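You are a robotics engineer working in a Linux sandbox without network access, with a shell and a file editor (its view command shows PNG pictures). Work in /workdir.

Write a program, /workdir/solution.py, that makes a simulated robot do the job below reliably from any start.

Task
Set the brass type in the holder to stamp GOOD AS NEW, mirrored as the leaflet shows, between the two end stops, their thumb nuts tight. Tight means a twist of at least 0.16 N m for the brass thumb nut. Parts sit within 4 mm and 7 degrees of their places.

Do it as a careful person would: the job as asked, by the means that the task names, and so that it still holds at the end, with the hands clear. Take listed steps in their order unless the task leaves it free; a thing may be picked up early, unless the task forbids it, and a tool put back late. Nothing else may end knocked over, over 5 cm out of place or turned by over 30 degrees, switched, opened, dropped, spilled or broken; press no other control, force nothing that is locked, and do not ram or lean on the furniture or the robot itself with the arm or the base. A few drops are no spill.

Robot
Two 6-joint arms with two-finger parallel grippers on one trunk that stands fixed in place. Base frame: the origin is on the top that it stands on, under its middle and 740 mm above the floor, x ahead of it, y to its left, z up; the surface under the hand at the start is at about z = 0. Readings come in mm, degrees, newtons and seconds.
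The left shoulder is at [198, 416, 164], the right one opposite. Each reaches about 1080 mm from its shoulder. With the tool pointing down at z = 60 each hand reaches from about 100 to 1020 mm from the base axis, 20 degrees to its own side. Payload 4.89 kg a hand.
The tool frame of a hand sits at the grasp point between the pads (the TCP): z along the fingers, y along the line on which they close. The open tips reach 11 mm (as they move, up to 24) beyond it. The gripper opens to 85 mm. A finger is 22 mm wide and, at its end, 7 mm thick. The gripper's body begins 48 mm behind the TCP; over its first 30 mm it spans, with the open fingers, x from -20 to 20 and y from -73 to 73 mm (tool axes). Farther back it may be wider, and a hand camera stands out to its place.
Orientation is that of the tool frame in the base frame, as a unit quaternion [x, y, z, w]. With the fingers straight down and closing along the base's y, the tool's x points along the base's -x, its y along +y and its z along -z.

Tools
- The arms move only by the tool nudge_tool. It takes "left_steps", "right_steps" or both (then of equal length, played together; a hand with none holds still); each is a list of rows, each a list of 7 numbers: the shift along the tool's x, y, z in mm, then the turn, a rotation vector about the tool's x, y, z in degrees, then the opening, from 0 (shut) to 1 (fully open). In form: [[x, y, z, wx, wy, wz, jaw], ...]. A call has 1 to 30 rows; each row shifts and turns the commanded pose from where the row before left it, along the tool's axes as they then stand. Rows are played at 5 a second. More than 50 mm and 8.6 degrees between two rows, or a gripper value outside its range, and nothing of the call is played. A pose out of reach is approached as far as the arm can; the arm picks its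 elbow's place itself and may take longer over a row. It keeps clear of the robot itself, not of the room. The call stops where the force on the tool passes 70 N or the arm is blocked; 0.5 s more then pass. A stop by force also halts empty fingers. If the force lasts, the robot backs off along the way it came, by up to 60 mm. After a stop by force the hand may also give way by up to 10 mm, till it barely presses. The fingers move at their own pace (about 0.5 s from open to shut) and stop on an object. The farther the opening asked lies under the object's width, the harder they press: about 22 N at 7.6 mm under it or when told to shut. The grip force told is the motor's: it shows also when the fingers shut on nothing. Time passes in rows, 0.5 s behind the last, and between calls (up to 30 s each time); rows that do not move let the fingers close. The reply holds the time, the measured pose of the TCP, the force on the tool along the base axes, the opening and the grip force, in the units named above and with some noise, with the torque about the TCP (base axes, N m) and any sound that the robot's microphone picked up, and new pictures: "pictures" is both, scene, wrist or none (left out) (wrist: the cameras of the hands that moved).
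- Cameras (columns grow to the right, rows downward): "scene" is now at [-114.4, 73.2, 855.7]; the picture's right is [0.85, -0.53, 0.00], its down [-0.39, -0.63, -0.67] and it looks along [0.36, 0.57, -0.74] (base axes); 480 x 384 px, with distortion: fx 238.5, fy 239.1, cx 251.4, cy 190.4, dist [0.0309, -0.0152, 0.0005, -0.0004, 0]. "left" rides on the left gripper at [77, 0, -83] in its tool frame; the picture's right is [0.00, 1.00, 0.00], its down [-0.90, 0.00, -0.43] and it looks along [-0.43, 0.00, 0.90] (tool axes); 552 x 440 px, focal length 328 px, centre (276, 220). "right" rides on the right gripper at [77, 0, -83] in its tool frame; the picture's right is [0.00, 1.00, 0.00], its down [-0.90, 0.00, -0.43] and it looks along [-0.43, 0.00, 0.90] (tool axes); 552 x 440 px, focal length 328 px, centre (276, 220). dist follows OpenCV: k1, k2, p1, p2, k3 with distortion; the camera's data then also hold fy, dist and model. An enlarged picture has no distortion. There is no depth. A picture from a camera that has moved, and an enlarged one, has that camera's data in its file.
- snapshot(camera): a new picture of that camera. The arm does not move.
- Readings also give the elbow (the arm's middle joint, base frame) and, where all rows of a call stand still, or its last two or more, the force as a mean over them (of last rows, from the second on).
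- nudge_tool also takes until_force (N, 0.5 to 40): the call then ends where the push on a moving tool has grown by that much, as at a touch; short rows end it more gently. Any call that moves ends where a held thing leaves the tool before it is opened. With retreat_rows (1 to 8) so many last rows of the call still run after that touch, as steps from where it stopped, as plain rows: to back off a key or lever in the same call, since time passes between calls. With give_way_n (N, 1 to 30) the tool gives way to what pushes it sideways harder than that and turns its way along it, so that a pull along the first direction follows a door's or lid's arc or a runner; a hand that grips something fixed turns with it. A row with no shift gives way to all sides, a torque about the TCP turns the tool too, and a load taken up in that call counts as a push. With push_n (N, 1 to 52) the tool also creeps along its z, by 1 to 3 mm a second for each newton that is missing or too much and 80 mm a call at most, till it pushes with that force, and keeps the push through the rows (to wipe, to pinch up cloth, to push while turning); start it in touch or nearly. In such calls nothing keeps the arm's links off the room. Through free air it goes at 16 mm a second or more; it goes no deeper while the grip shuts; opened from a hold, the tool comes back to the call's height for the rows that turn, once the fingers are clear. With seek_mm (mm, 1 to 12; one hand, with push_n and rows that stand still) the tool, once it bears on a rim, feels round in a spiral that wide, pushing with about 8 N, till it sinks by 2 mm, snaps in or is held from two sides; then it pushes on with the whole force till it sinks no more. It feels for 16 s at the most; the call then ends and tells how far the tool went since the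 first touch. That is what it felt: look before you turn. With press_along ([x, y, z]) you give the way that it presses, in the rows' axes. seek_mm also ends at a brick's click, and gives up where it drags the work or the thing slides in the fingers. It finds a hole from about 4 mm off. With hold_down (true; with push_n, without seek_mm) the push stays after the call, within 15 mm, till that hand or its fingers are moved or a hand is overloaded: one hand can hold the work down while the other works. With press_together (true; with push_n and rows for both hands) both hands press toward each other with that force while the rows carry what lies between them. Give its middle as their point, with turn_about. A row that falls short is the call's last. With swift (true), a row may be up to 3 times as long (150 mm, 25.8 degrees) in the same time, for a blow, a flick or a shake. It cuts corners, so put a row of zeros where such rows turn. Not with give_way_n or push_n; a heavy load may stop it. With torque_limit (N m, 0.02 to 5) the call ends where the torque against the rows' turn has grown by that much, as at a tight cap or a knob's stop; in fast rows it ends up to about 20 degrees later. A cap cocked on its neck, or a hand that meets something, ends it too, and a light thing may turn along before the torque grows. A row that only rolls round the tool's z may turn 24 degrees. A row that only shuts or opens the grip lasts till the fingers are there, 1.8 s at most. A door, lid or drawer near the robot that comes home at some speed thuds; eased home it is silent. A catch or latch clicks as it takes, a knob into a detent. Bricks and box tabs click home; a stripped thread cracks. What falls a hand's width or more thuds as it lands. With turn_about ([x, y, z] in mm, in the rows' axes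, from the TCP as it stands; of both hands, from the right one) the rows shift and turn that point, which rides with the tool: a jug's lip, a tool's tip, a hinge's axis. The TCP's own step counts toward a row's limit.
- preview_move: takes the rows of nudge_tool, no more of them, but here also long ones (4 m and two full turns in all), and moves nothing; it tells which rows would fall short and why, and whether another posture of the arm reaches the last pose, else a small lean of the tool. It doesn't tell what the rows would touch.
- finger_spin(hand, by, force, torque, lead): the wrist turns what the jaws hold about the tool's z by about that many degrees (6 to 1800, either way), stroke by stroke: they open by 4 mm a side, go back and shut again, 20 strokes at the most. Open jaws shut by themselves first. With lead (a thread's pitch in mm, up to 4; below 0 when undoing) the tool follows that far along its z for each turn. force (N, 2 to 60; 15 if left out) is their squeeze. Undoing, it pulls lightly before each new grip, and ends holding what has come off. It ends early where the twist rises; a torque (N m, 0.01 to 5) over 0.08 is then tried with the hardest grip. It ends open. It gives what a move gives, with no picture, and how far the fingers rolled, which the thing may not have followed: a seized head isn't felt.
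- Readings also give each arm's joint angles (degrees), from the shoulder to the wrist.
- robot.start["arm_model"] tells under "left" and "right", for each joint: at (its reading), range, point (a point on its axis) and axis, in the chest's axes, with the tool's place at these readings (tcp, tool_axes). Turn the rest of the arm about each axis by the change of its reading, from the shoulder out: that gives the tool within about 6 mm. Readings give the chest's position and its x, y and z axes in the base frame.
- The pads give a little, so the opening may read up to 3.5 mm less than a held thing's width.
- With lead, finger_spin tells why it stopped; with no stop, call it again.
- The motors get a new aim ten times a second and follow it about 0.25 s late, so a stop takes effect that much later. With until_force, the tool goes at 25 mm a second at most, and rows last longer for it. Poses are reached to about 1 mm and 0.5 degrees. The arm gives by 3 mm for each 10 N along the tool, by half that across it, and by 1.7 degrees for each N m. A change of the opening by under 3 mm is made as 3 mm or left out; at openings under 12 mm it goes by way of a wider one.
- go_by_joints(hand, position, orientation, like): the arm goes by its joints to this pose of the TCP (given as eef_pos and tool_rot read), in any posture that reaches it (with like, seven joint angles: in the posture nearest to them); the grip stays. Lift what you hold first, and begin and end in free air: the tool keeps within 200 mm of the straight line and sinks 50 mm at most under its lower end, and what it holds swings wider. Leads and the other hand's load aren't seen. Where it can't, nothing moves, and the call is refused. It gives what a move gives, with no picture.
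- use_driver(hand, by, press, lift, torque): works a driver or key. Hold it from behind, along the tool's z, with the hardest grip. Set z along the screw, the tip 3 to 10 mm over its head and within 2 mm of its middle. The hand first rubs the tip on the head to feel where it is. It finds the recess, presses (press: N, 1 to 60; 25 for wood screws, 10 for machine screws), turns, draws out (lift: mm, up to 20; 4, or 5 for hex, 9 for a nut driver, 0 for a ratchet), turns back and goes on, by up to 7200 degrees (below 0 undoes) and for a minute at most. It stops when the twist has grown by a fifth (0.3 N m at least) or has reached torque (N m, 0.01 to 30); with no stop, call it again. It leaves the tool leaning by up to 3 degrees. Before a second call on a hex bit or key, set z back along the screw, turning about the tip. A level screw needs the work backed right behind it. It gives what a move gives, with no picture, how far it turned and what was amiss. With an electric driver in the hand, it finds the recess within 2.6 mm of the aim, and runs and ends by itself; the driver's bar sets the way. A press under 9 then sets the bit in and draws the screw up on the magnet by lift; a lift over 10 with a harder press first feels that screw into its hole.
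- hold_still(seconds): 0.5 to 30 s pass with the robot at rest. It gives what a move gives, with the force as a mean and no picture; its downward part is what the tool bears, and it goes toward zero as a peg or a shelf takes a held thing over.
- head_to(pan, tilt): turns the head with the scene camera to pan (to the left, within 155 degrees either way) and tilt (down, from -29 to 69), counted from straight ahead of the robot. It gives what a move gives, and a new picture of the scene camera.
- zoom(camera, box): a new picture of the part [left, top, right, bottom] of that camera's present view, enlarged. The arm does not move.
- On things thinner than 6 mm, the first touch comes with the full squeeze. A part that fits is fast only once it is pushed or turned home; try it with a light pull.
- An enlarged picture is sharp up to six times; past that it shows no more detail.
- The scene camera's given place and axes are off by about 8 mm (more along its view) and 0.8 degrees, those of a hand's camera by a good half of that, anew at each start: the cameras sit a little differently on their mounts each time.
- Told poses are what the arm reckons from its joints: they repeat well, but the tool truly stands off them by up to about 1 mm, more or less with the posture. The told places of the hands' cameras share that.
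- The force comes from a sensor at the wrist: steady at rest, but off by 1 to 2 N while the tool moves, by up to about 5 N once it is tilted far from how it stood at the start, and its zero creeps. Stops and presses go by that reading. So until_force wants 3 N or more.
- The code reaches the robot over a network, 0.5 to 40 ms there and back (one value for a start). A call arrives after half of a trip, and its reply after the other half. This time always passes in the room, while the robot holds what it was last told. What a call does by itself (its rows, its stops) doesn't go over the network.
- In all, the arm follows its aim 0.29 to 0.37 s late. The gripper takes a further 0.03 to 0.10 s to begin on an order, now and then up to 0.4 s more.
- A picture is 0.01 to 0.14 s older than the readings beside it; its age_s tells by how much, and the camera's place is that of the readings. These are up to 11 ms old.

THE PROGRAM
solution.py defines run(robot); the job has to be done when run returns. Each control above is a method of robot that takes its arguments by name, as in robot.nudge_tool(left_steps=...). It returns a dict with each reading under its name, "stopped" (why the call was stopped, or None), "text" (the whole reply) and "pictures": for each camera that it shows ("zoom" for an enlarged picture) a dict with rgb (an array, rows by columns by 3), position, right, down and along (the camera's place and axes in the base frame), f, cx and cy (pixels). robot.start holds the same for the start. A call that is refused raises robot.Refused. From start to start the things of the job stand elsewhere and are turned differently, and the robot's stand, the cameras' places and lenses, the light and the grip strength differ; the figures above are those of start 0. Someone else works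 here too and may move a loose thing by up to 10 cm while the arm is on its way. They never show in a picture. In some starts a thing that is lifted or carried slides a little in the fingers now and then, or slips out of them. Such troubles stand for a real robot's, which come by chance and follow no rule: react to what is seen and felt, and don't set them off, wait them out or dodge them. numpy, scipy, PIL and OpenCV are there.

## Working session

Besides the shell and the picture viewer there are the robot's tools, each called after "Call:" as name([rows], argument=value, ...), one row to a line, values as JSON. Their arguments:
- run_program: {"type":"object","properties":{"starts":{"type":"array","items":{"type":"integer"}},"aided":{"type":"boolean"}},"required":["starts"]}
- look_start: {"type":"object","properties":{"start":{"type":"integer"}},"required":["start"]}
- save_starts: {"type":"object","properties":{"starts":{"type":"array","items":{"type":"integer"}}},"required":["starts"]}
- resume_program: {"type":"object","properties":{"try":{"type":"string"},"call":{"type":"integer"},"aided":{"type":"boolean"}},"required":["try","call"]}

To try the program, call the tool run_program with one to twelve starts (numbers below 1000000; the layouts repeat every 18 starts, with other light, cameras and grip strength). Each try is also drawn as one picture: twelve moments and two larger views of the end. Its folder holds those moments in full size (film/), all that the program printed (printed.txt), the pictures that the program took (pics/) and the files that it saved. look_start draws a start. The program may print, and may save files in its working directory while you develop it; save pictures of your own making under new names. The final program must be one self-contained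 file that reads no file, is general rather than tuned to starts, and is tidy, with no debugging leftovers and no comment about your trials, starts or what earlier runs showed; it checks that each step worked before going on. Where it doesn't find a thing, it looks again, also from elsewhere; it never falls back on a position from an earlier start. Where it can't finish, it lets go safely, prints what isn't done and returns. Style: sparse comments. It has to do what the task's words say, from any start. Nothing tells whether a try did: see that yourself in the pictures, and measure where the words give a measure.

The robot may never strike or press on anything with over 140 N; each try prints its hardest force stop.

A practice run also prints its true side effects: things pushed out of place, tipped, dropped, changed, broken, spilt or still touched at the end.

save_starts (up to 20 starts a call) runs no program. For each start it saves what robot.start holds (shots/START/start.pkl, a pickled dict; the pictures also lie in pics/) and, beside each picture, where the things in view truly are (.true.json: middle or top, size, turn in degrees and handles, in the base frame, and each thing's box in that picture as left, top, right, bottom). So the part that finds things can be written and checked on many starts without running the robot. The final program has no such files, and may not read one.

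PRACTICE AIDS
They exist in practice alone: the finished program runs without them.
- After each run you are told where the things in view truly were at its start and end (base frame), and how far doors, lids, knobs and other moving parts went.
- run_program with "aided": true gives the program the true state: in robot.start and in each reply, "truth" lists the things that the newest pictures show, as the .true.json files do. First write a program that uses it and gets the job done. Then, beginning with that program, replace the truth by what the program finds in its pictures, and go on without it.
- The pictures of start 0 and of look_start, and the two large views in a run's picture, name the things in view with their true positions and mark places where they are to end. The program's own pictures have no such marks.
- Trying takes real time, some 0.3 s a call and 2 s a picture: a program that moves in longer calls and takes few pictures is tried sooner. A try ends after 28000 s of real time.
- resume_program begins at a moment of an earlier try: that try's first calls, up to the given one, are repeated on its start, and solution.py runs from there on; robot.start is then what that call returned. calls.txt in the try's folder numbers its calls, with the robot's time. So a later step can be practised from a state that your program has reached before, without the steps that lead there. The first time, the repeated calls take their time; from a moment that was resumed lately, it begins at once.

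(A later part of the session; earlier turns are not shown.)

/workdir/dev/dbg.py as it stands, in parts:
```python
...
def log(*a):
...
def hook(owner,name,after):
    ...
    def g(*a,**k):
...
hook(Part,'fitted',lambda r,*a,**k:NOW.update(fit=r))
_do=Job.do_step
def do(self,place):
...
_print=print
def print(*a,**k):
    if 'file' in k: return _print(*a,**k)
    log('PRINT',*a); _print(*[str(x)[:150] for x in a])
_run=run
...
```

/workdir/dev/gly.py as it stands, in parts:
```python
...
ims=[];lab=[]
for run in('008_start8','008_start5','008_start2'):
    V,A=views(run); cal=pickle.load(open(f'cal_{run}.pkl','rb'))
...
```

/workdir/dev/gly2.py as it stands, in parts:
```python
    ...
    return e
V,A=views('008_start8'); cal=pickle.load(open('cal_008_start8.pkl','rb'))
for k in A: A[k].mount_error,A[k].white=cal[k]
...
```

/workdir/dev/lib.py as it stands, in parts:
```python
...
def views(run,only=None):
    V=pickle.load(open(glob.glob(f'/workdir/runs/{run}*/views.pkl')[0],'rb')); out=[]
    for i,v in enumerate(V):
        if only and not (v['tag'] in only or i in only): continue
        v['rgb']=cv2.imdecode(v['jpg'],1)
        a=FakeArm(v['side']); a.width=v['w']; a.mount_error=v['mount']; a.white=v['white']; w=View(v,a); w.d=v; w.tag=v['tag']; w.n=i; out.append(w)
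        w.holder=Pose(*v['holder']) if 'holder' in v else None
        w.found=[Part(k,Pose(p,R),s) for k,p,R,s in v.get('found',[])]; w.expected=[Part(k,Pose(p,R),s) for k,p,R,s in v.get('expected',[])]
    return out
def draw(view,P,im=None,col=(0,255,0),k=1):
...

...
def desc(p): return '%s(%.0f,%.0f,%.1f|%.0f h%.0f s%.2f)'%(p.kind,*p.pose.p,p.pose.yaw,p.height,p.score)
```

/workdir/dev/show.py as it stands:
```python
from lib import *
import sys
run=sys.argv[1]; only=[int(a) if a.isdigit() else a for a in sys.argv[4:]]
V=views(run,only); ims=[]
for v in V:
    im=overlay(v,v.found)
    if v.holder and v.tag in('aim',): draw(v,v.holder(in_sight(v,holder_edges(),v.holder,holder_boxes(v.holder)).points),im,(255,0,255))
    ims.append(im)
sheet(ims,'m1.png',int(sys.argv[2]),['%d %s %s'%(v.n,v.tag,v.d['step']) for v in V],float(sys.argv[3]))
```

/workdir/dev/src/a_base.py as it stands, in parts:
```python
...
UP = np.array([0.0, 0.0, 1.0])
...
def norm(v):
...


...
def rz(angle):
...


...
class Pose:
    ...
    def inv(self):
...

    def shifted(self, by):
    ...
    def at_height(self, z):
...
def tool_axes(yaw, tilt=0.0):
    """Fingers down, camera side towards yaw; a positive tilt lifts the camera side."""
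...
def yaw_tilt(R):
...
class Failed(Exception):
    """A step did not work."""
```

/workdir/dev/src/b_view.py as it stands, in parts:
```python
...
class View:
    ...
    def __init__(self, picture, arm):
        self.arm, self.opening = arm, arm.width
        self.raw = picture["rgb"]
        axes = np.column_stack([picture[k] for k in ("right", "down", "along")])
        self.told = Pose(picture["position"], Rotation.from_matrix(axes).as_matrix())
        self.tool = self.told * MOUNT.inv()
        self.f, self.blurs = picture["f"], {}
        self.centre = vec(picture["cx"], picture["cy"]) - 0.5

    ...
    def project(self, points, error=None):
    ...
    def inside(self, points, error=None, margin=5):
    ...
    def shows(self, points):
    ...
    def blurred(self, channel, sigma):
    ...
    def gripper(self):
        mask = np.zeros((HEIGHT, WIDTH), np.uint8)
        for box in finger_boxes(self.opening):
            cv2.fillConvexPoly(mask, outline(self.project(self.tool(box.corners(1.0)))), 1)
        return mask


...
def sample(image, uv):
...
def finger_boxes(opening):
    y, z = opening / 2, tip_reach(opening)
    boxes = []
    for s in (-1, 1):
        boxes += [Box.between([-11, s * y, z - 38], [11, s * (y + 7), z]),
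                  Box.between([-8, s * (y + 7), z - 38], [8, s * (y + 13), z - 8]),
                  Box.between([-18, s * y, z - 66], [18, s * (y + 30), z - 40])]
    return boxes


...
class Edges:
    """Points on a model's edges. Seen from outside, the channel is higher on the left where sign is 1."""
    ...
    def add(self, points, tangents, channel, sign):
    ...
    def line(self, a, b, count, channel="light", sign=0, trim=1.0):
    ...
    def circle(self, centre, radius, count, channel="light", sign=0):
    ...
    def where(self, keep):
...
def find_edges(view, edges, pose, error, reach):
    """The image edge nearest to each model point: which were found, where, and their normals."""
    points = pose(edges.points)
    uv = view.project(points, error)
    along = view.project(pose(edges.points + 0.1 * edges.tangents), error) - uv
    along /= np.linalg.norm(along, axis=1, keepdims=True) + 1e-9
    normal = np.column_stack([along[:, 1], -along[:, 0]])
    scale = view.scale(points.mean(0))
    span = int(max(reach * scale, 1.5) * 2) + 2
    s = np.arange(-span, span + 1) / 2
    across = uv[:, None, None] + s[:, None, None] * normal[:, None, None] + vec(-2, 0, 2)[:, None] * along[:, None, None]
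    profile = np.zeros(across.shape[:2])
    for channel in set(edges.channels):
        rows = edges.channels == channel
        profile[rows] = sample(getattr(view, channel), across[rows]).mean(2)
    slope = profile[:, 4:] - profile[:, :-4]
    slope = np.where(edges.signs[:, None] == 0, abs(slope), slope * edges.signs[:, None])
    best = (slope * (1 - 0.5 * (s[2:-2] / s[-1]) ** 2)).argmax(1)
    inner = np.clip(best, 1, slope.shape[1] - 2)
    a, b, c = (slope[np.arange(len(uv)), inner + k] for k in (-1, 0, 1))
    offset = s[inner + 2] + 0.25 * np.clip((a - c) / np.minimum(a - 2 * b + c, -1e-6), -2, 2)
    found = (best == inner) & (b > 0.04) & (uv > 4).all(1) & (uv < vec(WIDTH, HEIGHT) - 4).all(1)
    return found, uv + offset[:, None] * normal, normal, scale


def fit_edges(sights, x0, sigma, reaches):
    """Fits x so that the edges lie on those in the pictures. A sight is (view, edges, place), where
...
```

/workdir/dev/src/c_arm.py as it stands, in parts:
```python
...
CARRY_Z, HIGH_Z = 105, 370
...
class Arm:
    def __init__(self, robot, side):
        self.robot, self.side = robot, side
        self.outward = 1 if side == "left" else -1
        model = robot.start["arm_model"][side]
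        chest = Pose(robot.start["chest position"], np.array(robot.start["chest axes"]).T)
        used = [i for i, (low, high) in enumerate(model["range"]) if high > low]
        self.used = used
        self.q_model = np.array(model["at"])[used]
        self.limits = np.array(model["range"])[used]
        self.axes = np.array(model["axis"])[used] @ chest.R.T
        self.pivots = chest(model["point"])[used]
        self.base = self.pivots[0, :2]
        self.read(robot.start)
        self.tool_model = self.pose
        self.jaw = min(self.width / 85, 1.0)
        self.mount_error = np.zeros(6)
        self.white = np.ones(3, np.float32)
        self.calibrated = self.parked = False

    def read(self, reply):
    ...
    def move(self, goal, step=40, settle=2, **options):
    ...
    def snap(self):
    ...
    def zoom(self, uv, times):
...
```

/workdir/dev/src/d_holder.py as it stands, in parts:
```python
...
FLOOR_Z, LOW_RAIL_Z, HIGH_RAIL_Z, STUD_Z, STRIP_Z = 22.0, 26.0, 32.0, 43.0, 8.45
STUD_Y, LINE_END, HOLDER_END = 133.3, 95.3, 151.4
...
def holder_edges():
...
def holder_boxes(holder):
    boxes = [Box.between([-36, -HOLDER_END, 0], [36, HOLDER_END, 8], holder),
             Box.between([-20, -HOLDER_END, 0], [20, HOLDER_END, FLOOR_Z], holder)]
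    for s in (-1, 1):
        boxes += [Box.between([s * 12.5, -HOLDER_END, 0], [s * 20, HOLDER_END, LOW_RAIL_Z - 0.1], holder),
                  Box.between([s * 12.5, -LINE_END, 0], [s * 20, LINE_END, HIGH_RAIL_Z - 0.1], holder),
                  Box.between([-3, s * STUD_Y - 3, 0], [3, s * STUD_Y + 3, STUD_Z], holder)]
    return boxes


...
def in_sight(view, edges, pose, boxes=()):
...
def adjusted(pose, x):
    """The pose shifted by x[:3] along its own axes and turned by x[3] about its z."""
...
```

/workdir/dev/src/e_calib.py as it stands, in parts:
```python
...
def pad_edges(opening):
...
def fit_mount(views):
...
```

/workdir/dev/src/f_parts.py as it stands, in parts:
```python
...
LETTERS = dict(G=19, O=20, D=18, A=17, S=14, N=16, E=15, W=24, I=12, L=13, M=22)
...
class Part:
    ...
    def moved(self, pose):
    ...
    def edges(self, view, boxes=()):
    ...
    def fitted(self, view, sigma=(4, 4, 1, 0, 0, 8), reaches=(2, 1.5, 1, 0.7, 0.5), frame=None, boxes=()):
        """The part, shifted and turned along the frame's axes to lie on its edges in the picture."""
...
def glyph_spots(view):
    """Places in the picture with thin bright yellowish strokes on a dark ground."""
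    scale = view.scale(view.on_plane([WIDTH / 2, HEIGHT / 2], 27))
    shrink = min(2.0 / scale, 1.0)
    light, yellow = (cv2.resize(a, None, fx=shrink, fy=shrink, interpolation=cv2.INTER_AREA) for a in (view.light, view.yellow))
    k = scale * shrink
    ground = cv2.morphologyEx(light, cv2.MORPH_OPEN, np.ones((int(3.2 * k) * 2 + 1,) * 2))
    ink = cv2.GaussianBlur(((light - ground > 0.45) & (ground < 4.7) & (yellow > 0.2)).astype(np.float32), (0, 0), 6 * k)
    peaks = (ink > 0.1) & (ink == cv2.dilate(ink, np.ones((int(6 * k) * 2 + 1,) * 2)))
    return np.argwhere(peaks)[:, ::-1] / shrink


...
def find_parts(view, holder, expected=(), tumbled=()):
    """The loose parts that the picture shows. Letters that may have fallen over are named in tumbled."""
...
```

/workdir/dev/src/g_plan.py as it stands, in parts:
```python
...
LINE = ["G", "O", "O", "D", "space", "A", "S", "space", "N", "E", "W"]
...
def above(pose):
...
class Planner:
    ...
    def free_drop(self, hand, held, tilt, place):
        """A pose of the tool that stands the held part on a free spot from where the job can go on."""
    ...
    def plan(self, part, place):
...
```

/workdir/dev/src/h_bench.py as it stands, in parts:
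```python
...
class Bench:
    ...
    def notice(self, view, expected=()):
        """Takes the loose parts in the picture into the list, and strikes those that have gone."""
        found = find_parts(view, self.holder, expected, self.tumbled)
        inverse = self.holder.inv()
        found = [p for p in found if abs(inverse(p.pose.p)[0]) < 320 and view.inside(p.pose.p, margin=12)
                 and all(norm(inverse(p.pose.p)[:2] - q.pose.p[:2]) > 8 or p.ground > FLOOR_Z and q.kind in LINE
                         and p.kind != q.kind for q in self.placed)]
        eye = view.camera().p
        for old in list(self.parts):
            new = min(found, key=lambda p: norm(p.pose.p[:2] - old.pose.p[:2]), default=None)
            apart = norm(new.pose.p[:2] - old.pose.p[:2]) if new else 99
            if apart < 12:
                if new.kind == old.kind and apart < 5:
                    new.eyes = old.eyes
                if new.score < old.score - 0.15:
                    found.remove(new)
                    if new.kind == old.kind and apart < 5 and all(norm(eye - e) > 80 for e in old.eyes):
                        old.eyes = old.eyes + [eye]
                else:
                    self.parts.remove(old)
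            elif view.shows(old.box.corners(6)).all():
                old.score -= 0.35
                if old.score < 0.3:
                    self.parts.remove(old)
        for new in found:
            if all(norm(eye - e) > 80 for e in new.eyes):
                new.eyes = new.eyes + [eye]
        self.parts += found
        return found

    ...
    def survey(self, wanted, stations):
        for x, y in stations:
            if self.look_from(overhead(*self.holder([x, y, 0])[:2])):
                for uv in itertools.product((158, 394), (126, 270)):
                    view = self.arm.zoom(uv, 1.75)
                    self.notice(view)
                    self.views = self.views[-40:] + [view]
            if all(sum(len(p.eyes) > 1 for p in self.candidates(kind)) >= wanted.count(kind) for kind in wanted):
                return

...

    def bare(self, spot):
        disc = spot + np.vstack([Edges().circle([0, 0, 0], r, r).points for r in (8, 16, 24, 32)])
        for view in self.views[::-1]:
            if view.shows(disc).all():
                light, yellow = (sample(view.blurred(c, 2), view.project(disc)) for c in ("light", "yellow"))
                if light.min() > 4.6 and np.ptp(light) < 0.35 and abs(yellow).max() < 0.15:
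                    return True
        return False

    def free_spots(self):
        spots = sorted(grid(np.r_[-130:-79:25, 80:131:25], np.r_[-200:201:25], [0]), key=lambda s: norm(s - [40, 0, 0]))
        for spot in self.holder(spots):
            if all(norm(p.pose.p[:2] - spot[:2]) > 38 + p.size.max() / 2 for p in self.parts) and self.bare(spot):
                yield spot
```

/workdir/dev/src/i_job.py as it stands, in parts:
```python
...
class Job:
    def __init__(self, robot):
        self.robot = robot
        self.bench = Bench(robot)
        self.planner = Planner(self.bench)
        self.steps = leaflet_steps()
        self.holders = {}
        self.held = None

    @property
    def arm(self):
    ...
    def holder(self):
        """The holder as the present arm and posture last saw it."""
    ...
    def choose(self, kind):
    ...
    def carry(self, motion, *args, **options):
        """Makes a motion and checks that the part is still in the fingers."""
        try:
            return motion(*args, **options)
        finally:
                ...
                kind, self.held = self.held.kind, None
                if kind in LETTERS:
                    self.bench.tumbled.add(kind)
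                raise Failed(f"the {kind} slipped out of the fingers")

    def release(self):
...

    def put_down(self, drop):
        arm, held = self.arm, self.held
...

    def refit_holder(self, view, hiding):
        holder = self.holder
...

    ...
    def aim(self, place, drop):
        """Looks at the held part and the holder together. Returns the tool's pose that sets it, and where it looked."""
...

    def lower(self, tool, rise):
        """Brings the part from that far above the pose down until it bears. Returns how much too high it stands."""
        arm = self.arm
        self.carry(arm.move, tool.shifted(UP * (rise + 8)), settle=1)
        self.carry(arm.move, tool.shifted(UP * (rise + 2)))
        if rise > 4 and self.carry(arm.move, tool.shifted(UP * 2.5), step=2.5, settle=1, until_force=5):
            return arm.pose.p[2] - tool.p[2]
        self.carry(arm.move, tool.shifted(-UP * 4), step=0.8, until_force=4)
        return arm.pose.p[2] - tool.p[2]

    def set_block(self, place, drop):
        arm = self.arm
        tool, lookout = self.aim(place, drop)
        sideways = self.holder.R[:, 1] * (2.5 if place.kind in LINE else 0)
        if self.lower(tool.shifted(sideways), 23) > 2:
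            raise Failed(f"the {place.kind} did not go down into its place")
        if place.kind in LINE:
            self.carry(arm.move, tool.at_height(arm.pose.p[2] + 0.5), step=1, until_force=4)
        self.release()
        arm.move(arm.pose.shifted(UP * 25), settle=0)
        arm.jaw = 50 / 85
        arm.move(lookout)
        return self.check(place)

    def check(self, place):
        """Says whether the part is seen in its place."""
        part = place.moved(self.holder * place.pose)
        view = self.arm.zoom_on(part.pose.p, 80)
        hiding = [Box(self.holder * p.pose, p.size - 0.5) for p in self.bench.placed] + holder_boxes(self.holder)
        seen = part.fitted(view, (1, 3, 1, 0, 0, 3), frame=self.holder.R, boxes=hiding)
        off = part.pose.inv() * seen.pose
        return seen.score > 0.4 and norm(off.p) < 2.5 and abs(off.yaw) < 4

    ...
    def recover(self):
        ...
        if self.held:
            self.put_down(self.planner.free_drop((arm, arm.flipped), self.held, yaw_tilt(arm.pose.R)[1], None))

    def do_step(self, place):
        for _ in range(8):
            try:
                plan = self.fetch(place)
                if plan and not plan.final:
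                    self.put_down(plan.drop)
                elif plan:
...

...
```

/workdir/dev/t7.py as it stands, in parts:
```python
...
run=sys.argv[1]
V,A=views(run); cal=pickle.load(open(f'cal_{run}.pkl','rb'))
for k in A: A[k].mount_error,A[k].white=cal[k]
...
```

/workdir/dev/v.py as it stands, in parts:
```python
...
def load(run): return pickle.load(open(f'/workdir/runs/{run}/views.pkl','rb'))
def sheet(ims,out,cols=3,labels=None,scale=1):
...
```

```bash
cd /workdir; cut -c1-420 runs/009_start5/log.txt | head -70
```

```text
  11 parked left
  19 mount right [2.78, 0.41, 11.34, -0.33, -0.15, -0.3] 1.0
  23 holder True [308.4  98.2   0. ] -0.0
  43 parked right
  58 mount left [-2.98, -1.22, 9.2, -0.12, -0.09, -0.05] 1.0
  64 survey space(146.9,-161.5,9.4|9 h19 s0.89)2 O(280.2,-211.3,19.6|2 h23 s1.07)2 E(334.2,-209.0,19.5|3 h23 s0.96)2 S(388.8,-206.9,19.6|2 h23 s0.94)3 M(278.0,-157.1,19.6|2 h23 s1.10)4 D(332.2,-154.8,19.4|1 h23 s1.02)4 stop(432.0,-0.5,5.3|-30 h11 s0.38)3 L(440.8,-151.6,19.7|3 h23 s0.91)3 nut(616.1,209.6,11.3|-177 h23 s0.53)1 stop(449.3,201.1,5.4|-165 h11 s0.98)3 space(124.4,251.1,10.6|-205 h21 s0.68)2 nut(431.6,74.0,
  64 == step 0stop
  64 plan left  (449.3,201.1,30.1|105,0.0) 33.0 -> (308.3,-22.1,52.1|270,0.0) 
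  68 look v36 stop(449.3,201.1,5.4|-165 h11 s0.98) -> stop(449.4,200.5,4.5|-165 h11 s0.88)
  68 plan left  (449.4,200.5,30.1|105,0.0) 33.0 -> (308.3,-22.1,52.1|270,0.0) 
  76 took 20.9 [ 0. -0. 25.]
  79 STOP stopped in row 15 (left hand): the held thing left the tool; the commanded pose is now the measured one
  79 PRINT the stop slipped out of the fingers
  79 plan left  (432.0,-0.5,30.1|60,0.0) 33.0 -> (308.3,-22.1,52.1|90,0.0) 
  84 look v37 stop(432.0,-0.5,5.3|-30 h11 s0.38) -> stop(432.0,2.0,4.1|-30 h11 s0.90)
  84 plan left  (432.0,2.0,30.1|60,0.0) 33.0 -> (308.3,-22.1,52.1|90,0.0) 
  92 took 20.9 [-0.3 -0.  24.9]
  94 held [-1.7  0.1 26.2] s0.97 [-1.4  0.1  1.3 -0.  -0.3  0. ]
  94 holder v38 [308.7 100.6   0. ] -0.0 share 0.84 [ 0.3  2.4 -0.7  0. ]
  98 lower 19.9 [ 0.6 -0.1 19.9] [0.2 0.  0.6]
  98 PRINT the stop did not go down into its place
 110 released (388.7,96.4,41.6|270,0.3)
 112 plan left  (388.6,97.9,38.1|270,0.0) 33.0 -> (308.3,-22.1,52.1|90,0.0) 
 113 look v39 stop(388.6,97.9,15.4|-180 h11 s0.97) -> stop(388.6,95.0,16.1|-181 h11 s0.52)
 113 plan left  (388.6,95.0,38.1|269,0.0) 33.0 -> (308.3,-22.1,52.1|90,0.0) 
 121 took 21.1 [-0.   0.  24.8]
 129 held [-0.2  0.1 24.9] s0.60 [-0.2  0.1  0.1  0.  -9.7 -0.1]
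 129 holder v40 [308.7 100.6   0. ] -0.1 share 0.89 [ 0.  -0.  -0.6 -0. ]
 134 lower 8.1 [ 0.2 -1.6  8.1] [ 0.7 -4.5 -2.4]
 134 PRINT the stop did not go down into its place
 146 released (388.3,102.4,39.8|-90,9.4)
 148 plan left  (388.3,98.5,38.1|-90,0.0) 33.0 -> (308.3,-22.1,52.1|90,0.0) 
 149 look v42 stop(388.3,98.5,15.3|-180 h11 s0.60) -> None
 149 plan left  (389.3,98.7,38.1|269,0.0) 33.0 -> (308.3,-22.1,52.1|90,0.0) 
 151 look v44 stop(389.3,98.7,15.0|-181 h11 s0.42) -> None
 151 plan left  (389.4,99.2,38.1|269,0.0) 33.0 -> (308.3,-22.1,52.1|90,0.0) 
 153 look v46 stop(389.4,99.2,14.9|-181 h11 s0.42) -> None
 153 plan left  (389.5,100.9,38.1|269,0.0) 33.0 -> (308.3,-22.1,52.1|90,0.0) 
 155 look v48 stop(389.5,100.9,14.8|-181 h11 s0.44) -> None
 155 plan left  (389.4,101.1,38.1|269,0.0) 33.0 -> (308.3,-22.1,52.1|90,0.0) 
 157 look v50 stop(389.4,101.1,14.6|-181 h11 s0.41) -> None
 157 PRINT ^^^^^
  File "solution.py", line 1524, in do_step
    raise Failed(f"the {place.kind} could not be set")
<run_path>.Failed: the stop could not be set

 157 Traceback (most recent call last):
  File "solution.py", line 1603, in run
    try: _run(robot)
         ~~~~^^^^^^^
  File "solution.py", line 1539, in run
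    Job(robot).work()
    ~~~~~~~~~~~~~~~^^
  File "solution.py", line 1533, in work
    self.do_step(place)
    ~~~~~~~~~~~~^^^^^^^
  File "solution.py", line 1594, in do
    NOW['step']='%d%s'%(self.steps.index(place),place.kind); log('== step',NOW['step']); return _do(self,place)
                                                                                                ~~~^^^^^^^^^^^^
  File "solution.py", line 1524, in do_step
    raise Failed(f"the {place.kind} could not be set")
<run_path>.Failed: the stop could not be set

 157 end real 126.0 51
```

```bash
cd /workdir/dev; python3 show.py 009 3 1 36 37 38 39 40 41
```

```text
(no output)
```

View /workdir/dev/m1.png

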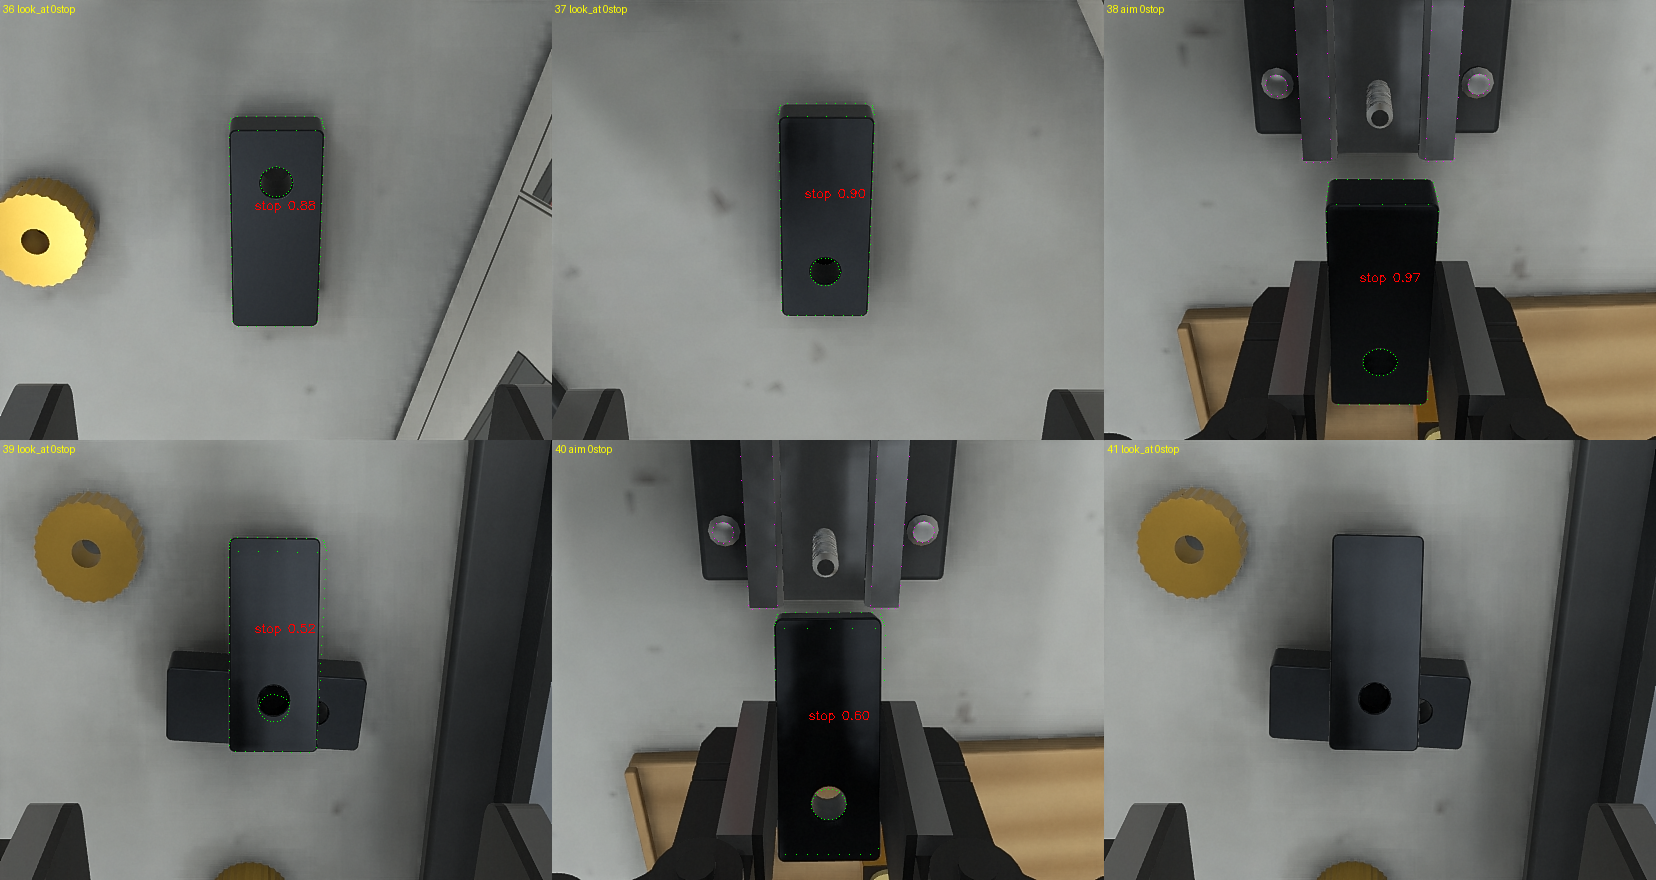

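```bash
cd /workdir/dev; python3 - <<'E'
p='src/b_view.py'; s=open(p).read()
a=s.index("    profile = np.zeros(across.shape[:2])"); b=s.index("    return found, uv + offset")
s=s[:a]+'''    profile = sample(view.light, across).mean(2)
    linear = np.exp(profile)
    for channel in set(edges.channels) - {"light"}:
        rows = edges.channels == channel
        profile[rows] = sample(getattr(view, channel), across[rows]).mean(2)
        linear[rows] *= profile[rows]
    slope, steep = profile[:, 4:] - profile[:, :-4], linear[:, 4:] - linear[:, :-4]
    rows, last = np.arange(len(uv)), slope.shape[1] - 1
    best = (np.where(edges.signs[:, None] == 0, abs(slope), slope * edges.signs[:, None])
            * (1 - 0.5 * (s[2:-2] / s[-1]) ** 2)).argmax(1)
    signs = np.where(edges.signs == 0, np.sign(slope[rows, best]), edges.signs)
    found = (slope[rows, best] * signs > 0.04) & (best > 0) & (best < last) & view.inside(points, error)
    for _ in range(5):
        best = np.clip(best, 1, last - 1)
        a, b, c = (steep[rows, best + k] * signs for k in (-1, 0, 1))
        offset = s[best + 2] + 0.25 * np.clip((a - c) / np.minimum(a - 2 * b + c, -1e-6), -2, 2)
        best = best + np.argmax([b, a, c], 0).choose([0, -1, 1])
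'''+s[b:]
s=s.replace("    span = int(max(reach * scale, 1.5) * 2) + 2","    span = int(max(reach * scale, 2) * 2) + 3")
open(p,'w').write(s)
p='lib.py'; s=open(p).read()
s=s.replace("        v['rgb']=cv2.imdecode(v['jpg'],1)\n","        if 'jpg' in v: v['rgb']=cv2.imdecode(v['jpg'],1)\n"); open(p,'w').write(s)
E
cat > t8.py <<'E'
from lib import *
np.set_printoptions(precision=2,suppress=True,linewidth=200)
sets=[]
for run in('008_start8','008_start5','008_start2'):
    V=views(run,['fing','fing30']); cal=pickle.load(open(f'cal_{run}.pkl','rb'))
    for side in cal:
        W=[v for v in V if v.arm.side==side and v.f>400]
        for v in W: v.arm.white=cal[side][1]
        sets.append((run+side,W,cal[side][0]))
V=views('009',['calibrate'])
for side in('left','right'): sets.append(('009'+side,[v for v in V if v.arm.side==side and v.f>400][:3],np.zeros(6)))
cnt=[14,14,6,14,8,6,3]*2; ids=np.repeat(np.arange(14),cnt)
tot={}
for name,W,old in sets:
    x,share=fit_mount(W); print(name,x,round(share,2),old)
    for v in W:
        e=pad_edges(v.opening); f,uv,n,sc=find_edges(v,e,v.tool,x,.5)
        r=((uv-v.project(v.tool(e.points),x))*n).sum(1)/sc
        for k in range(14):
            if (f&(ids==k)).sum()>2: tot.setdefault((v.opening>60,k),[]).append(np.median(r[f&(ids==k)]))
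for o in(True,False):
    print(o,'mean',np.array([np.mean(tot.get((o,k),[9])) for k in range(14)]).reshape(2,7)); print('sd',np.array([np.std(tot.get((o,k),[9])) for k in range(14)]).reshape(2,7))
E
python3 t8.py
```

```text
008_start8left [-0.25 -2.45  6.22  0.12 -0.02  0.11] 0.99 [-0.25 -2.36  6.23  0.18 -0.02  0.11]
008_start8right [-1.46 -0.63 -8.59  0.08 -0.25 -0.04] 0.98 [-1.42 -0.56 -8.57  0.12 -0.26 -0.04]
008_start5left [-2.95 -1.26  9.17 -0.15 -0.11 -0.05] 1.0 [-2.87 -1.19  9.19 -0.1  -0.15 -0.03]
008_start5right [ 2.67  0.46 11.32 -0.28 -0.11 -0.33] 0.99 [ 2.67  0.47 11.35 -0.28 -0.11 -0.34]
008_start2left [-0.54  5.65  3.18  0.26  0.14  0.25] 1.0 [-0.53  5.73  3.22  0.32  0.14  0.25]
008_start2right [-0.69 -2.56 -6.71 -0.2  -0.26 -0.27] 0.99 [-0.76 -2.46 -6.68 -0.13 -0.22 -0.28]
009left [-2.97 -1.28  9.18 -0.17 -0.1  -0.05] 0.99 [0. 0. 0. 0. 0. 0.]
009right [ 2.8   0.42 11.34 -0.33 -0.16 -0.31] 0.99 [0. 0. 0. 0. 0. 0.]
True mean [[ 0.    0.02  0.01  0.   -0.04  0.01 -0.06]
 [-0.   -0.02 -0.03 -0.    0.02  0.02  9.  ]]
sd [[0.01 0.01 0.02 0.01 0.03 0.06 0.03]
 [0.01 0.02 0.03 0.01 0.02 0.03 0.  ]]
False mean [[-0.02  0.    0.03 -0.01 -0.03 -0.01 -0.03]
 [ 0.02  0.01 -0.01  0.01  0.02  0.    0.03]]
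sd [[0.09 0.09 0.03 0.07 0.06 0.04 0.03]
 [0.06 0.06 0.02 0.08 0.08 0.03 0.05]]
```

```bash
cd /workdir/dev; cat > t9.py <<'E'
from lib import *
np.set_printoptions(precision=2,suppress=True,linewidth=200)
V=views('009',[36,37,38,40])
def resid(v,e,pose):
    f,uv,n,sc=find_edges(v,e,pose,None,.6); r=((uv-v.project(pose(e.points)))*n).sum(1)/sc
    return f,r
for v in V[:3]:
    p=v.found[0].fitted(v,(4,4,4,0,0,5)); print(desc(p),(v.tool.inv()*p.pose).p)
    e=p.edges(v); f,r=resid(v,e,p.pose)
    key=[tuple(np.round(np.r_[np.where(abs(t)>.99,0,q)],1)) if abs(t).max()>.9999 and norm(q[:2]-[0,-13])>4 else 'hole' for q,t in zip(e.points,e.tangents)]
    for k in dict.fromkeys(key):
        m=np.array([x==k for x in key]); print('  ',np.array(k) if k!='hole' else k,e.signs[m][0],m.sum(),(f&m).sum(),'%.2f'%np.median(r[f&m]) if (f&m).any() else '')
for v in V[2:]:
    H=v.holder; E=in_sight(v,holder_edges(),H,holder_boxes(H)+[v.found[0].box])
    x,sh=fit_edges([(v,E,lambda x:(adjusted(H,x),None))],np.zeros(4),[2,2,3,1],(1.5,1,.8,.6)); print(x,sh); H=adjusted(H,x)
    E=Edges().circle([0,-STUD_Y,43],2,24,'light',-1); x,sh=fit_edges([(v,E,lambda x:(H.shifted([*x,0]),None))],np.zeros(2),[2,2],(1,.8,.6)); print('stud',x,sh,np.median(resid(v,E,H.shifted([*x,0]))[1]))
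v=V[2]; H=adjusted(v.holder,[0,0,0,0]); im=draw(v,H(in_sight(v,holder_edges(),H,holder_boxes(H)).points),k=4); draw(v,H(E.points),im,(255,0,0),4)
sheet([im[:760,450:1750]],'m1.png',1)
E
python3 t9.py
```

```text
stop(449,200,4.0|-165 h11 s0.83) [-2.15  0.05 99.92]
   [-10.5 -25.    0. ] 1.0 5 5 -0.44
   [ 10.5 -25.    0. ] -1.0 5 5 0.32
   [  0.  -25.   -5.5] -1.0 9 9 -0.00
   [-10.5   0.    5.5] 1.0 22 22 0.02
   [10.5  0.   5.5] -1.0 22 22 -0.02
   [  0.  -25.    5.5] 0.0 5 5 0.24
   [ 0.  25.   5.5] 1.0 9 9 -0.03
   hole 0.0 28 28 -0.30
stop(432,2,3.8|-30 h11 s0.81) [  1.74  -0.46 100.59]
   [-10.5  25.    0. ] -1.0 5 5 0.37
   [10.5 25.   0. ] 1.0 5 5 -0.40
   [ 0.  25.  -5.5] 1.0 9 9 -0.02
   [-10.5   0.    5.5] 1.0 22 22 0.02
   [10.5  0.   5.5] -1.0 22 22 -0.01
   [  0.  -25.    5.5] -1.0 9 9 0.04
   [ 0.  25.   5.5] 0.0 5 5 0.22
   hole 0.0 28 28 -0.27
stop(308,-64,66.6|-0 h11 s0.96) [-1.61  0.14 26.15]
   [-10.5  25.    0. ] -1.0 5 5 0.05
   [10.5 25.   0. ] 1.0 5 5 -0.28
   [ 0.  25.  -5.5] 1.0 9 9 0.01
   [-10.5   0.    5.5] 1.0 4 4 0.16
   [10.5  0.   5.5] -1.0 6 6 0.02
   [  0.  -25.    5.5] -1.0 9 9 -0.05
   [ 0.  25.   5.5] 0.0 5 5 -0.02
   hole 0.0 28 28 0.02
[-0.01 -0.13 -1.07  0.02] 0.859375
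stud [-0.02 -0.04] 1.0 0.07648098427182082
[ 0.02 -0.14 -0.88  0.01] 0.828125
stud [-0.01 -0.05] 1.0 0.07706816619657206
```

View /workdir/dev/m1.png

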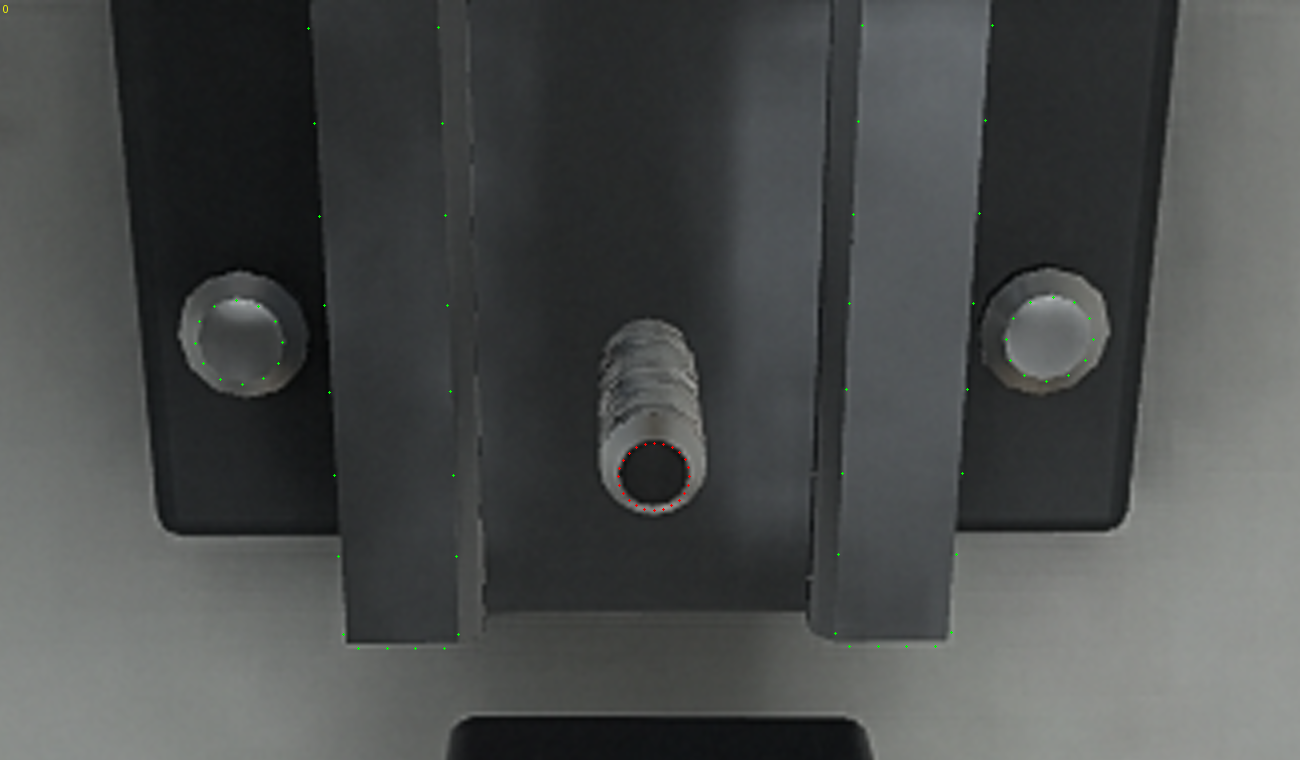

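```bash
cd /workdir/dev; python3 - <<'E'
p='src/d_holder.py'; s=open(p).read()
s=s.replace('''    for s in (-1, 1):
        for x in (12.45, 20.1):
            edges.line([s * x, -LINE_END''','''    for s in (-1, 1):
        edges.circle([0, s * STUD_Y, STUD_Z], 2.05, 20, sign=-1)
        for x in (12.45, 20.1):
            edges.line([s * x, -LINE_END''')
s=s.replace("[3, s * STUD_Y + 3, STUD_Z]","[3, s * STUD_Y + 3, STUD_Z - 0.1]")
open(p,'w').write(s)

p='src/b_view.py'; s=open(p).read()
s=s.replace('''        for box in finger_boxes(self.opening):
''','''        for box in finger_boxes(self.opening) + self.held:
''')
s=s.replace("        self.f, self.blurs = picture[\"f\"], {}\n","        self.f, self.blurs, self.held = picture[\"f\"], {}, []\n")
open(p,'w').write(s)

p='src/f_parts.py'; s=open(p).read()
s=s.replace("    return np.argwhere(peaks)[:, ::-1] / shrink\n","    spots = np.argwhere(peaks)[:, ::-1] / shrink\n    return spots[sample(view.gripper, spots) < 0.5]\n")
open(p,'w').write(s)

p='src/h_bench.py'; s=open(p).read()
a=s.index("    def bare(self"); b=s.index("    def free_spots")
s=s[:a]+'''    def bare(self, spot):
        """Whether the latest picture of the spot shows nothing but the bench."""
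        disc = spot + np.vstack([Edges().circle([0, 0, 0], r, r).points for r in (6, 12, 18, 24, 30)])
        for view in self.views[::-1]:
            if view.shows(disc).all():
                light, yellow = (sample(view.blurred(c, 2), view.project(disc)) for c in ("light", "yellow"))
                return light.min() > 4.45 and abs(yellow).max() < 0.17
        return False

'''+s[b:]
s=s.replace('''                    view = self.arm.zoom(uv, 1.75)
                    self.notice(view)
                    self.views = self.views[-40:] + [view]
''','''                    self.notice(self.arm.zoom(uv, 1.75))
''')
s=s.replace('''        found = find_parts(view, self.holder, expected, self.tumbled)
''','''        self.views = self.views[-60:] + [view]
        found = find_parts(view, self.holder, expected, self.tumbled)
''')
open(p,'w').write(s)

p='src/i_job.py'; s=open(p).read()
s=s.replace('''                if kind in LETTERS:
                    self.bench.tumbled.add(kind)
''','''                self.lost_at = self.arm.pose.p
                if kind in LETTERS:
                    self.bench.tumbled.add(kind)
''')
s=s.replace("        self.held = None\n\n    @property","        self.held = self.lost_at = None\n\n    @property",1)
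a=s.index("    def put_down("); b=s.index("    def refit_holder")
s=s[:a]+'''    def put_down(self, drop, place=None):
        """Stands the held part on the bench, once a new picture shows the spot free."""
        arm, held = self.arm, self.held
        for _ in range(5):
            if drop is None:
                break
            yaw, tilt = yaw_tilt(drop.R)
            spot = drop(held.pose.p) * [1, 1, 0]
            self.carry(arm.travel, Pose(spot + rz(yaw) @ [-30, 0, CARRY_Z + 15], tool_axes(yaw)))
            view = arm.snap()
            view.held = [held.box]
            self.bench.notice(view)
            if self.bench.bare(spot):
                self.carry(arm.travel, drop.shifted(UP * 12))
                self.carry(arm.move, drop.shifted(-UP * 4), step=1.2, until_force=4)
                part = held.moved(arm.pose * held.pose)
                part.eyes = [UP, -UP]
                self.bench.parts.append(part)
                self.release()
                arm.move(above(arm.pose))
                return
            drop = self.planner.free_drop((arm, arm.flipped), held, tilt, place)
        raise Failed(f"there is no free spot for the {held.kind}")

'''+s[b:]
a=s.index("    def lower("); b=s.index("    def check(")
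s=s[:a]+'''    def lower(self, tool, rise):
        """Brings the part from that far above the pose down until it bears. Returns how much too high it stands."""
        arm = self.arm
        self.carry(arm.move, tool.shifted(UP * (rise + 8)), settle=1)
        self.carry(arm.move, tool.shifted(UP * (rise + 2)))
        if rise > 4 and self.carry(arm.move, tool.shifted(UP * 2.5), step=2, settle=1, until_force=7):
            return arm.pose.p[2] - tool.p[2]
        self.carry(arm.move, tool.shifted(-UP * 4), step=0.8, until_force=4)
        return arm.pose.p[2] - tool.p[2]

    def seek(self):
        self.carry(self.arm.play, [self.arm.pose], push_n=9, seek_mm=3)
        print(self.arm.reply["text"][:330])

    def set_block(self, place, drop):
        arm = self.arm
        tool, lookout = self.aim(place, drop)
        sideways = self.holder.R[:, 1] * (2.5 if place.kind in LINE else 0)
        if self.lower(tool.shifted(sideways), 23) > 2 and place.kind == "stop":
            self.seek()
        if arm.pose.p[2] > tool.p[2] + 2:
            raise Failed(f"the {place.kind} did not go down into its place")
        if place.kind in LINE:
            self.carry(arm.move, tool.at_height(arm.pose.p[2] + 0.5), step=1, until_force=4)
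        self.release()
        arm.move(arm.pose.shifted(UP * 25), settle=0)
        arm.jaw = 50 / 85
        arm.move(lookout)
        return self.check(place)

'''+s[b:]
s=s.replace("        self.held = None\n        for _ in range(4):","        self.seek()\n        print('nut seek', arm.pose.p - tool.p)\n        self.held = None\n        for _ in range(4):")
s=s.replace('''yaw_tilt(arm.pose.R)[1], None))
''','''yaw_tilt(arm.pose.R)[1], None))
        if self.lost_at is not None:
            x, y, _ = self.holder.inv()(self.lost_at)
            self.lost_at = None
            for side in (-50, 50):
                self.bench.survey([], [(min(x, 110), y + side)])
''')
s=s.replace("self.put_down(plan.drop)","self.put_down(plan.drop, place)")
open(p,'w').write(s)
p='dbg.py'; s=open(p).read()
s=s.replace("_do=Job.do_step","""hook(Arm,'move',lambda r,s,g,*a,**k:(g.p[2]<85 and 'M' in FLAGS) and log('   move',np.round(s.pose.p-g.p,1).tolist(),round(g.p[2],1),bool(r),s.force))
FLAGS='M'
_do=Job.do_step""")
s=s.replace("log('PRINT',*a); _print(*[str(x)[:150] for x in a])","log('PRINT',*a); _print(*[str(x)[:60] for x in a])")
open(p,'w').write(s)
E
./mk.sh
```

```text
1642 ../solution.py
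```

Call:
run_program(starts=[2,8])

```text
start 2: the program ran to its end; ended at 531 s after 342 calls; force stops 0; side effects: none; picture: runs/010_start2/film.png
truly, at the start (base frame, mm): letter g type middle [275.0, 330.0, 20.0], turned -87.0 degrees; letter o type middle [187.0, -163.0, 20.0], turned -36.0 degrees; letter o type middle [326.0, 387.0, 20.0], turned -87.0 degrees; letter d type middle [249.0, -105.0, 20.0], turned -99.0 degrees; blank type space middle [410.0, 131.0, 10.0], turned 6.0 degrees; letter a type middle [218.0, 381.0, 20.0], turned -87.0 degrees; letter s type middle [295.0, -167.0, 20.0], turned -99.0 degrees; blank type space middle [396.0, 43.0, 10.0], turned -168.0 degrees; letter n type middle [221.0, 327.0, 20.0], turned -87.0 degrees; letter e type middle [241.0, -158.0, 20.0], turned -99.0 degrees; letter w type middle [272.0, 384.0, 20.0], turned -87.0 degrees; black end stop middle [358.0, -17.0, 6.0], turned 18.0 degrees; black end stop middle [397.0, 227.0, 6.0], turned 66.0 degrees; brass thumb nut middle [346.0, 58.0, 6.0], turned 28.0 degrees; brass thumb nut middle [332.0, 152.0, 6.0], turned -83.0 degrees; leaflet middle [583.0, 100.0, 133.0], turned -90.0 degrees
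truly, at the end (base frame, mm): letter g type middle [181.0, 77.0, 12.0], turned -90.0 degrees; letter o type middle [187.0, -163.0, 20.0], turned -36.0 degrees; letter d type middle [250.0, -105.0, 20.0], turned -99.0 degrees; letter a type middle [218.0, 381.0, 20.0], turned -87.0 degrees; letter s type middle [295.0, -167.0, 20.0], turned -99.0 degrees; blank type space middle [396.0, 43.0, 10.0], turned -168.0 degrees; letter n type middle [221.0, 327.0, 20.0], turned -87.0 degrees; letter e type middle [241.0, -158.0, 20.0], turned -99.0 degrees; letter w type middle [272.0, 384.0, 20.0], turned -87.0 degrees; black end stop middle [259.0, -21.0, 27.0], turned -90.0 degrees; black end stop middle [397.0, 227.0, 6.0], turned 66.0 degrees; brass thumb nut middle [259.0, -33.0, 38.0], turned 74.0 degrees; brass thumb nut middle [332.0, 152.0, 6.0], turned -83.0 degrees; letter m type middle [196.0, -97.0, 20.0], turned -99.0 degrees; type board middle [272.0, -136.0, 6.0], turned -99.0 degrees; letter l type middle [356.0, -122.0, 20.0], turned -99.0 degrees
the holder is not clearly seen
the stop slipped out of the fingers
t: 165.7
left_eef_pos: [257.7, -22.9, 53.0]
left_tool_rot: [
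nut contact 14.282884014099523
t: 203.2
left_eef_pos: [258.5, -35.1, 65.7]
left_tool_rot: [
nut seek [ 0.37683554 -1.06251073 10.18288401]
[0.07683554 1.43748927 5.98288401] t: 267.2
left_eef_pos: [258.2, -32.6, 61.5]
left_tool_rot: [
[0.07683554 1.23748927 2.88288401] t: 327.7
left_eef_pos: [258.2, -32.8, 58.4]
left_tool_rot: [
[0.37683554 0.93748927 2.78288401] t: 350.2
left_eef_pos: [258.5, -33.1, 58.3]
left_tool_rot: [
check failed
the G is not clearly seen in the fingers
the G is not clearly seen in the fingers
the G is not clearly seen in the fingers
the G is not clearly seen in the fingers
the G is not clearly seen in the fingers
the G is not clearly seen in the fingers
the G is not clearly seen in the fingers
^^^^^^^^
  File "solution.py", line 1559, in do_step
    rai

start 8: the program ran to its end; ended at 512 s after 328 calls; force stops 0; side effects: none; picture: runs/010_start8/film.png
truly, at the start (base frame, mm): letter g type middle [315.0, 336.0, 20.0], turned -93.0 degrees; letter o type middle [235.0, -172.0, 20.0], turned -100.0 degrees; letter o type middle [372.0, 386.0, 20.0], turned -93.0 degrees; letter d type middle [297.0, -129.0, 20.0], turned -100.0 degrees; blank type space middle [119.0, 250.0, 10.0], turned -124.0 degrees; letter a type middle [264.0, 393.0, 20.0], turned -93.0 degrees; letter s type middle [341.0, -191.0, 20.0], turned -100.0 degrees; blank type space middle [330.0, 98.0, 10.0], turned -71.0 degrees; letter n type middle [261.0, 339.0, 20.0], turned -93.0 degrees; letter e type middle [288.0, -182.0, 20.0], turned -100.0 degrees; letter w type middle [305.0, 403.0, 20.0], turned 138.0 degrees; black end stop middle [427.0, -2.0, 6.0], turned -112.0 degrees; black end stop middle [419.0, 176.0, 6.0],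 turned 100.0 degrees; brass thumb nut middle [356.0, 180.0, 6.0], turned -10.0 degrees; brass thumb nut middle [406.0, 119.0, 6.0], turned -77.0 degrees; leaflet middle [585.0, 139.0, 133.0], turned -90.0 degrees
truly, at the end (base frame, mm): letter g type middle [333.0, 17.0, 13.0], turned -4.0 degrees; letter o type middle [235.0, -172.0, 20.0], turned -100.0 degrees; letter o type middle [372.0, 386.0, 20.0], turned -93.0 degrees; letter d type middle [297.0, -129.0, 20.0], turned -100.0 degrees; blank type space middle [119.0, 250.0, 10.0], turned -124.0 degrees; letter a type middle [264.0, 393.0, 20.0], turned -93.0 degrees; letter s type middle [341.0, -191.0, 20.0], turned -100.0 degrees; blank type space middle [330.0, 98.0, 10.0], turned -71.0 degrees; letter n type middle [261.0, 339.0, 20.0], turned -93.0 degrees; letter e type middle [288.0, -182.0, 20.0], turned -100.0 degrees; letter w type middle [305.0, 403.0, 20.0], turned 138.0 degrees; black end stop middle [259.0, -20.0, 28.0], turned -90.0 degrees; black end stop middle [419.0, 176.0, 6.0], turned 100.0 degrees; brass thumb nut middle [356.0, 180.0, 6.0], turned -10.0 degrees; brass thumb nut middle [259.0, -33.0, 38.0], turned -5.0 degrees; letter m type middle [244.0, -119.0, 20.0], turned -100.0 degrees
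nut contact 13.932679238441224
t: 164.6
left_eef_pos: [258.8, -33.0, 64.9]
left_tool_rot: [
nut seek [-0.07050362 -2.06739204  9.13267924]
[ 0.12949638 -1.96739204  4.93267924] t: 226.6
left_eef_pos: [259.0, -32.9, 60.7]
left_tool_rot: [
[ 0.22949638 -2.16739204  3.53267924] t: 285.6
left_eef_pos: [259.1, -33.1, 59.3]
left_tool_rot: [
[ 0.12949638 -2.46739204  3.83267924] t: 307.1
left_eef_pos: [259.0, -33.4, 59.6]
left_tool_rot: [
check failed
the G is not clearly seen in the fingers
the G is not clearly seen in the fingers
the G is not clearly seen in the fingers
the G is not clearly seen in the fingers
the G is not clearly seen in the fingers
the G is not clearly seen in the fingers
ile "solution.py", line 1414, in carry
    raise Failed(f"th
```

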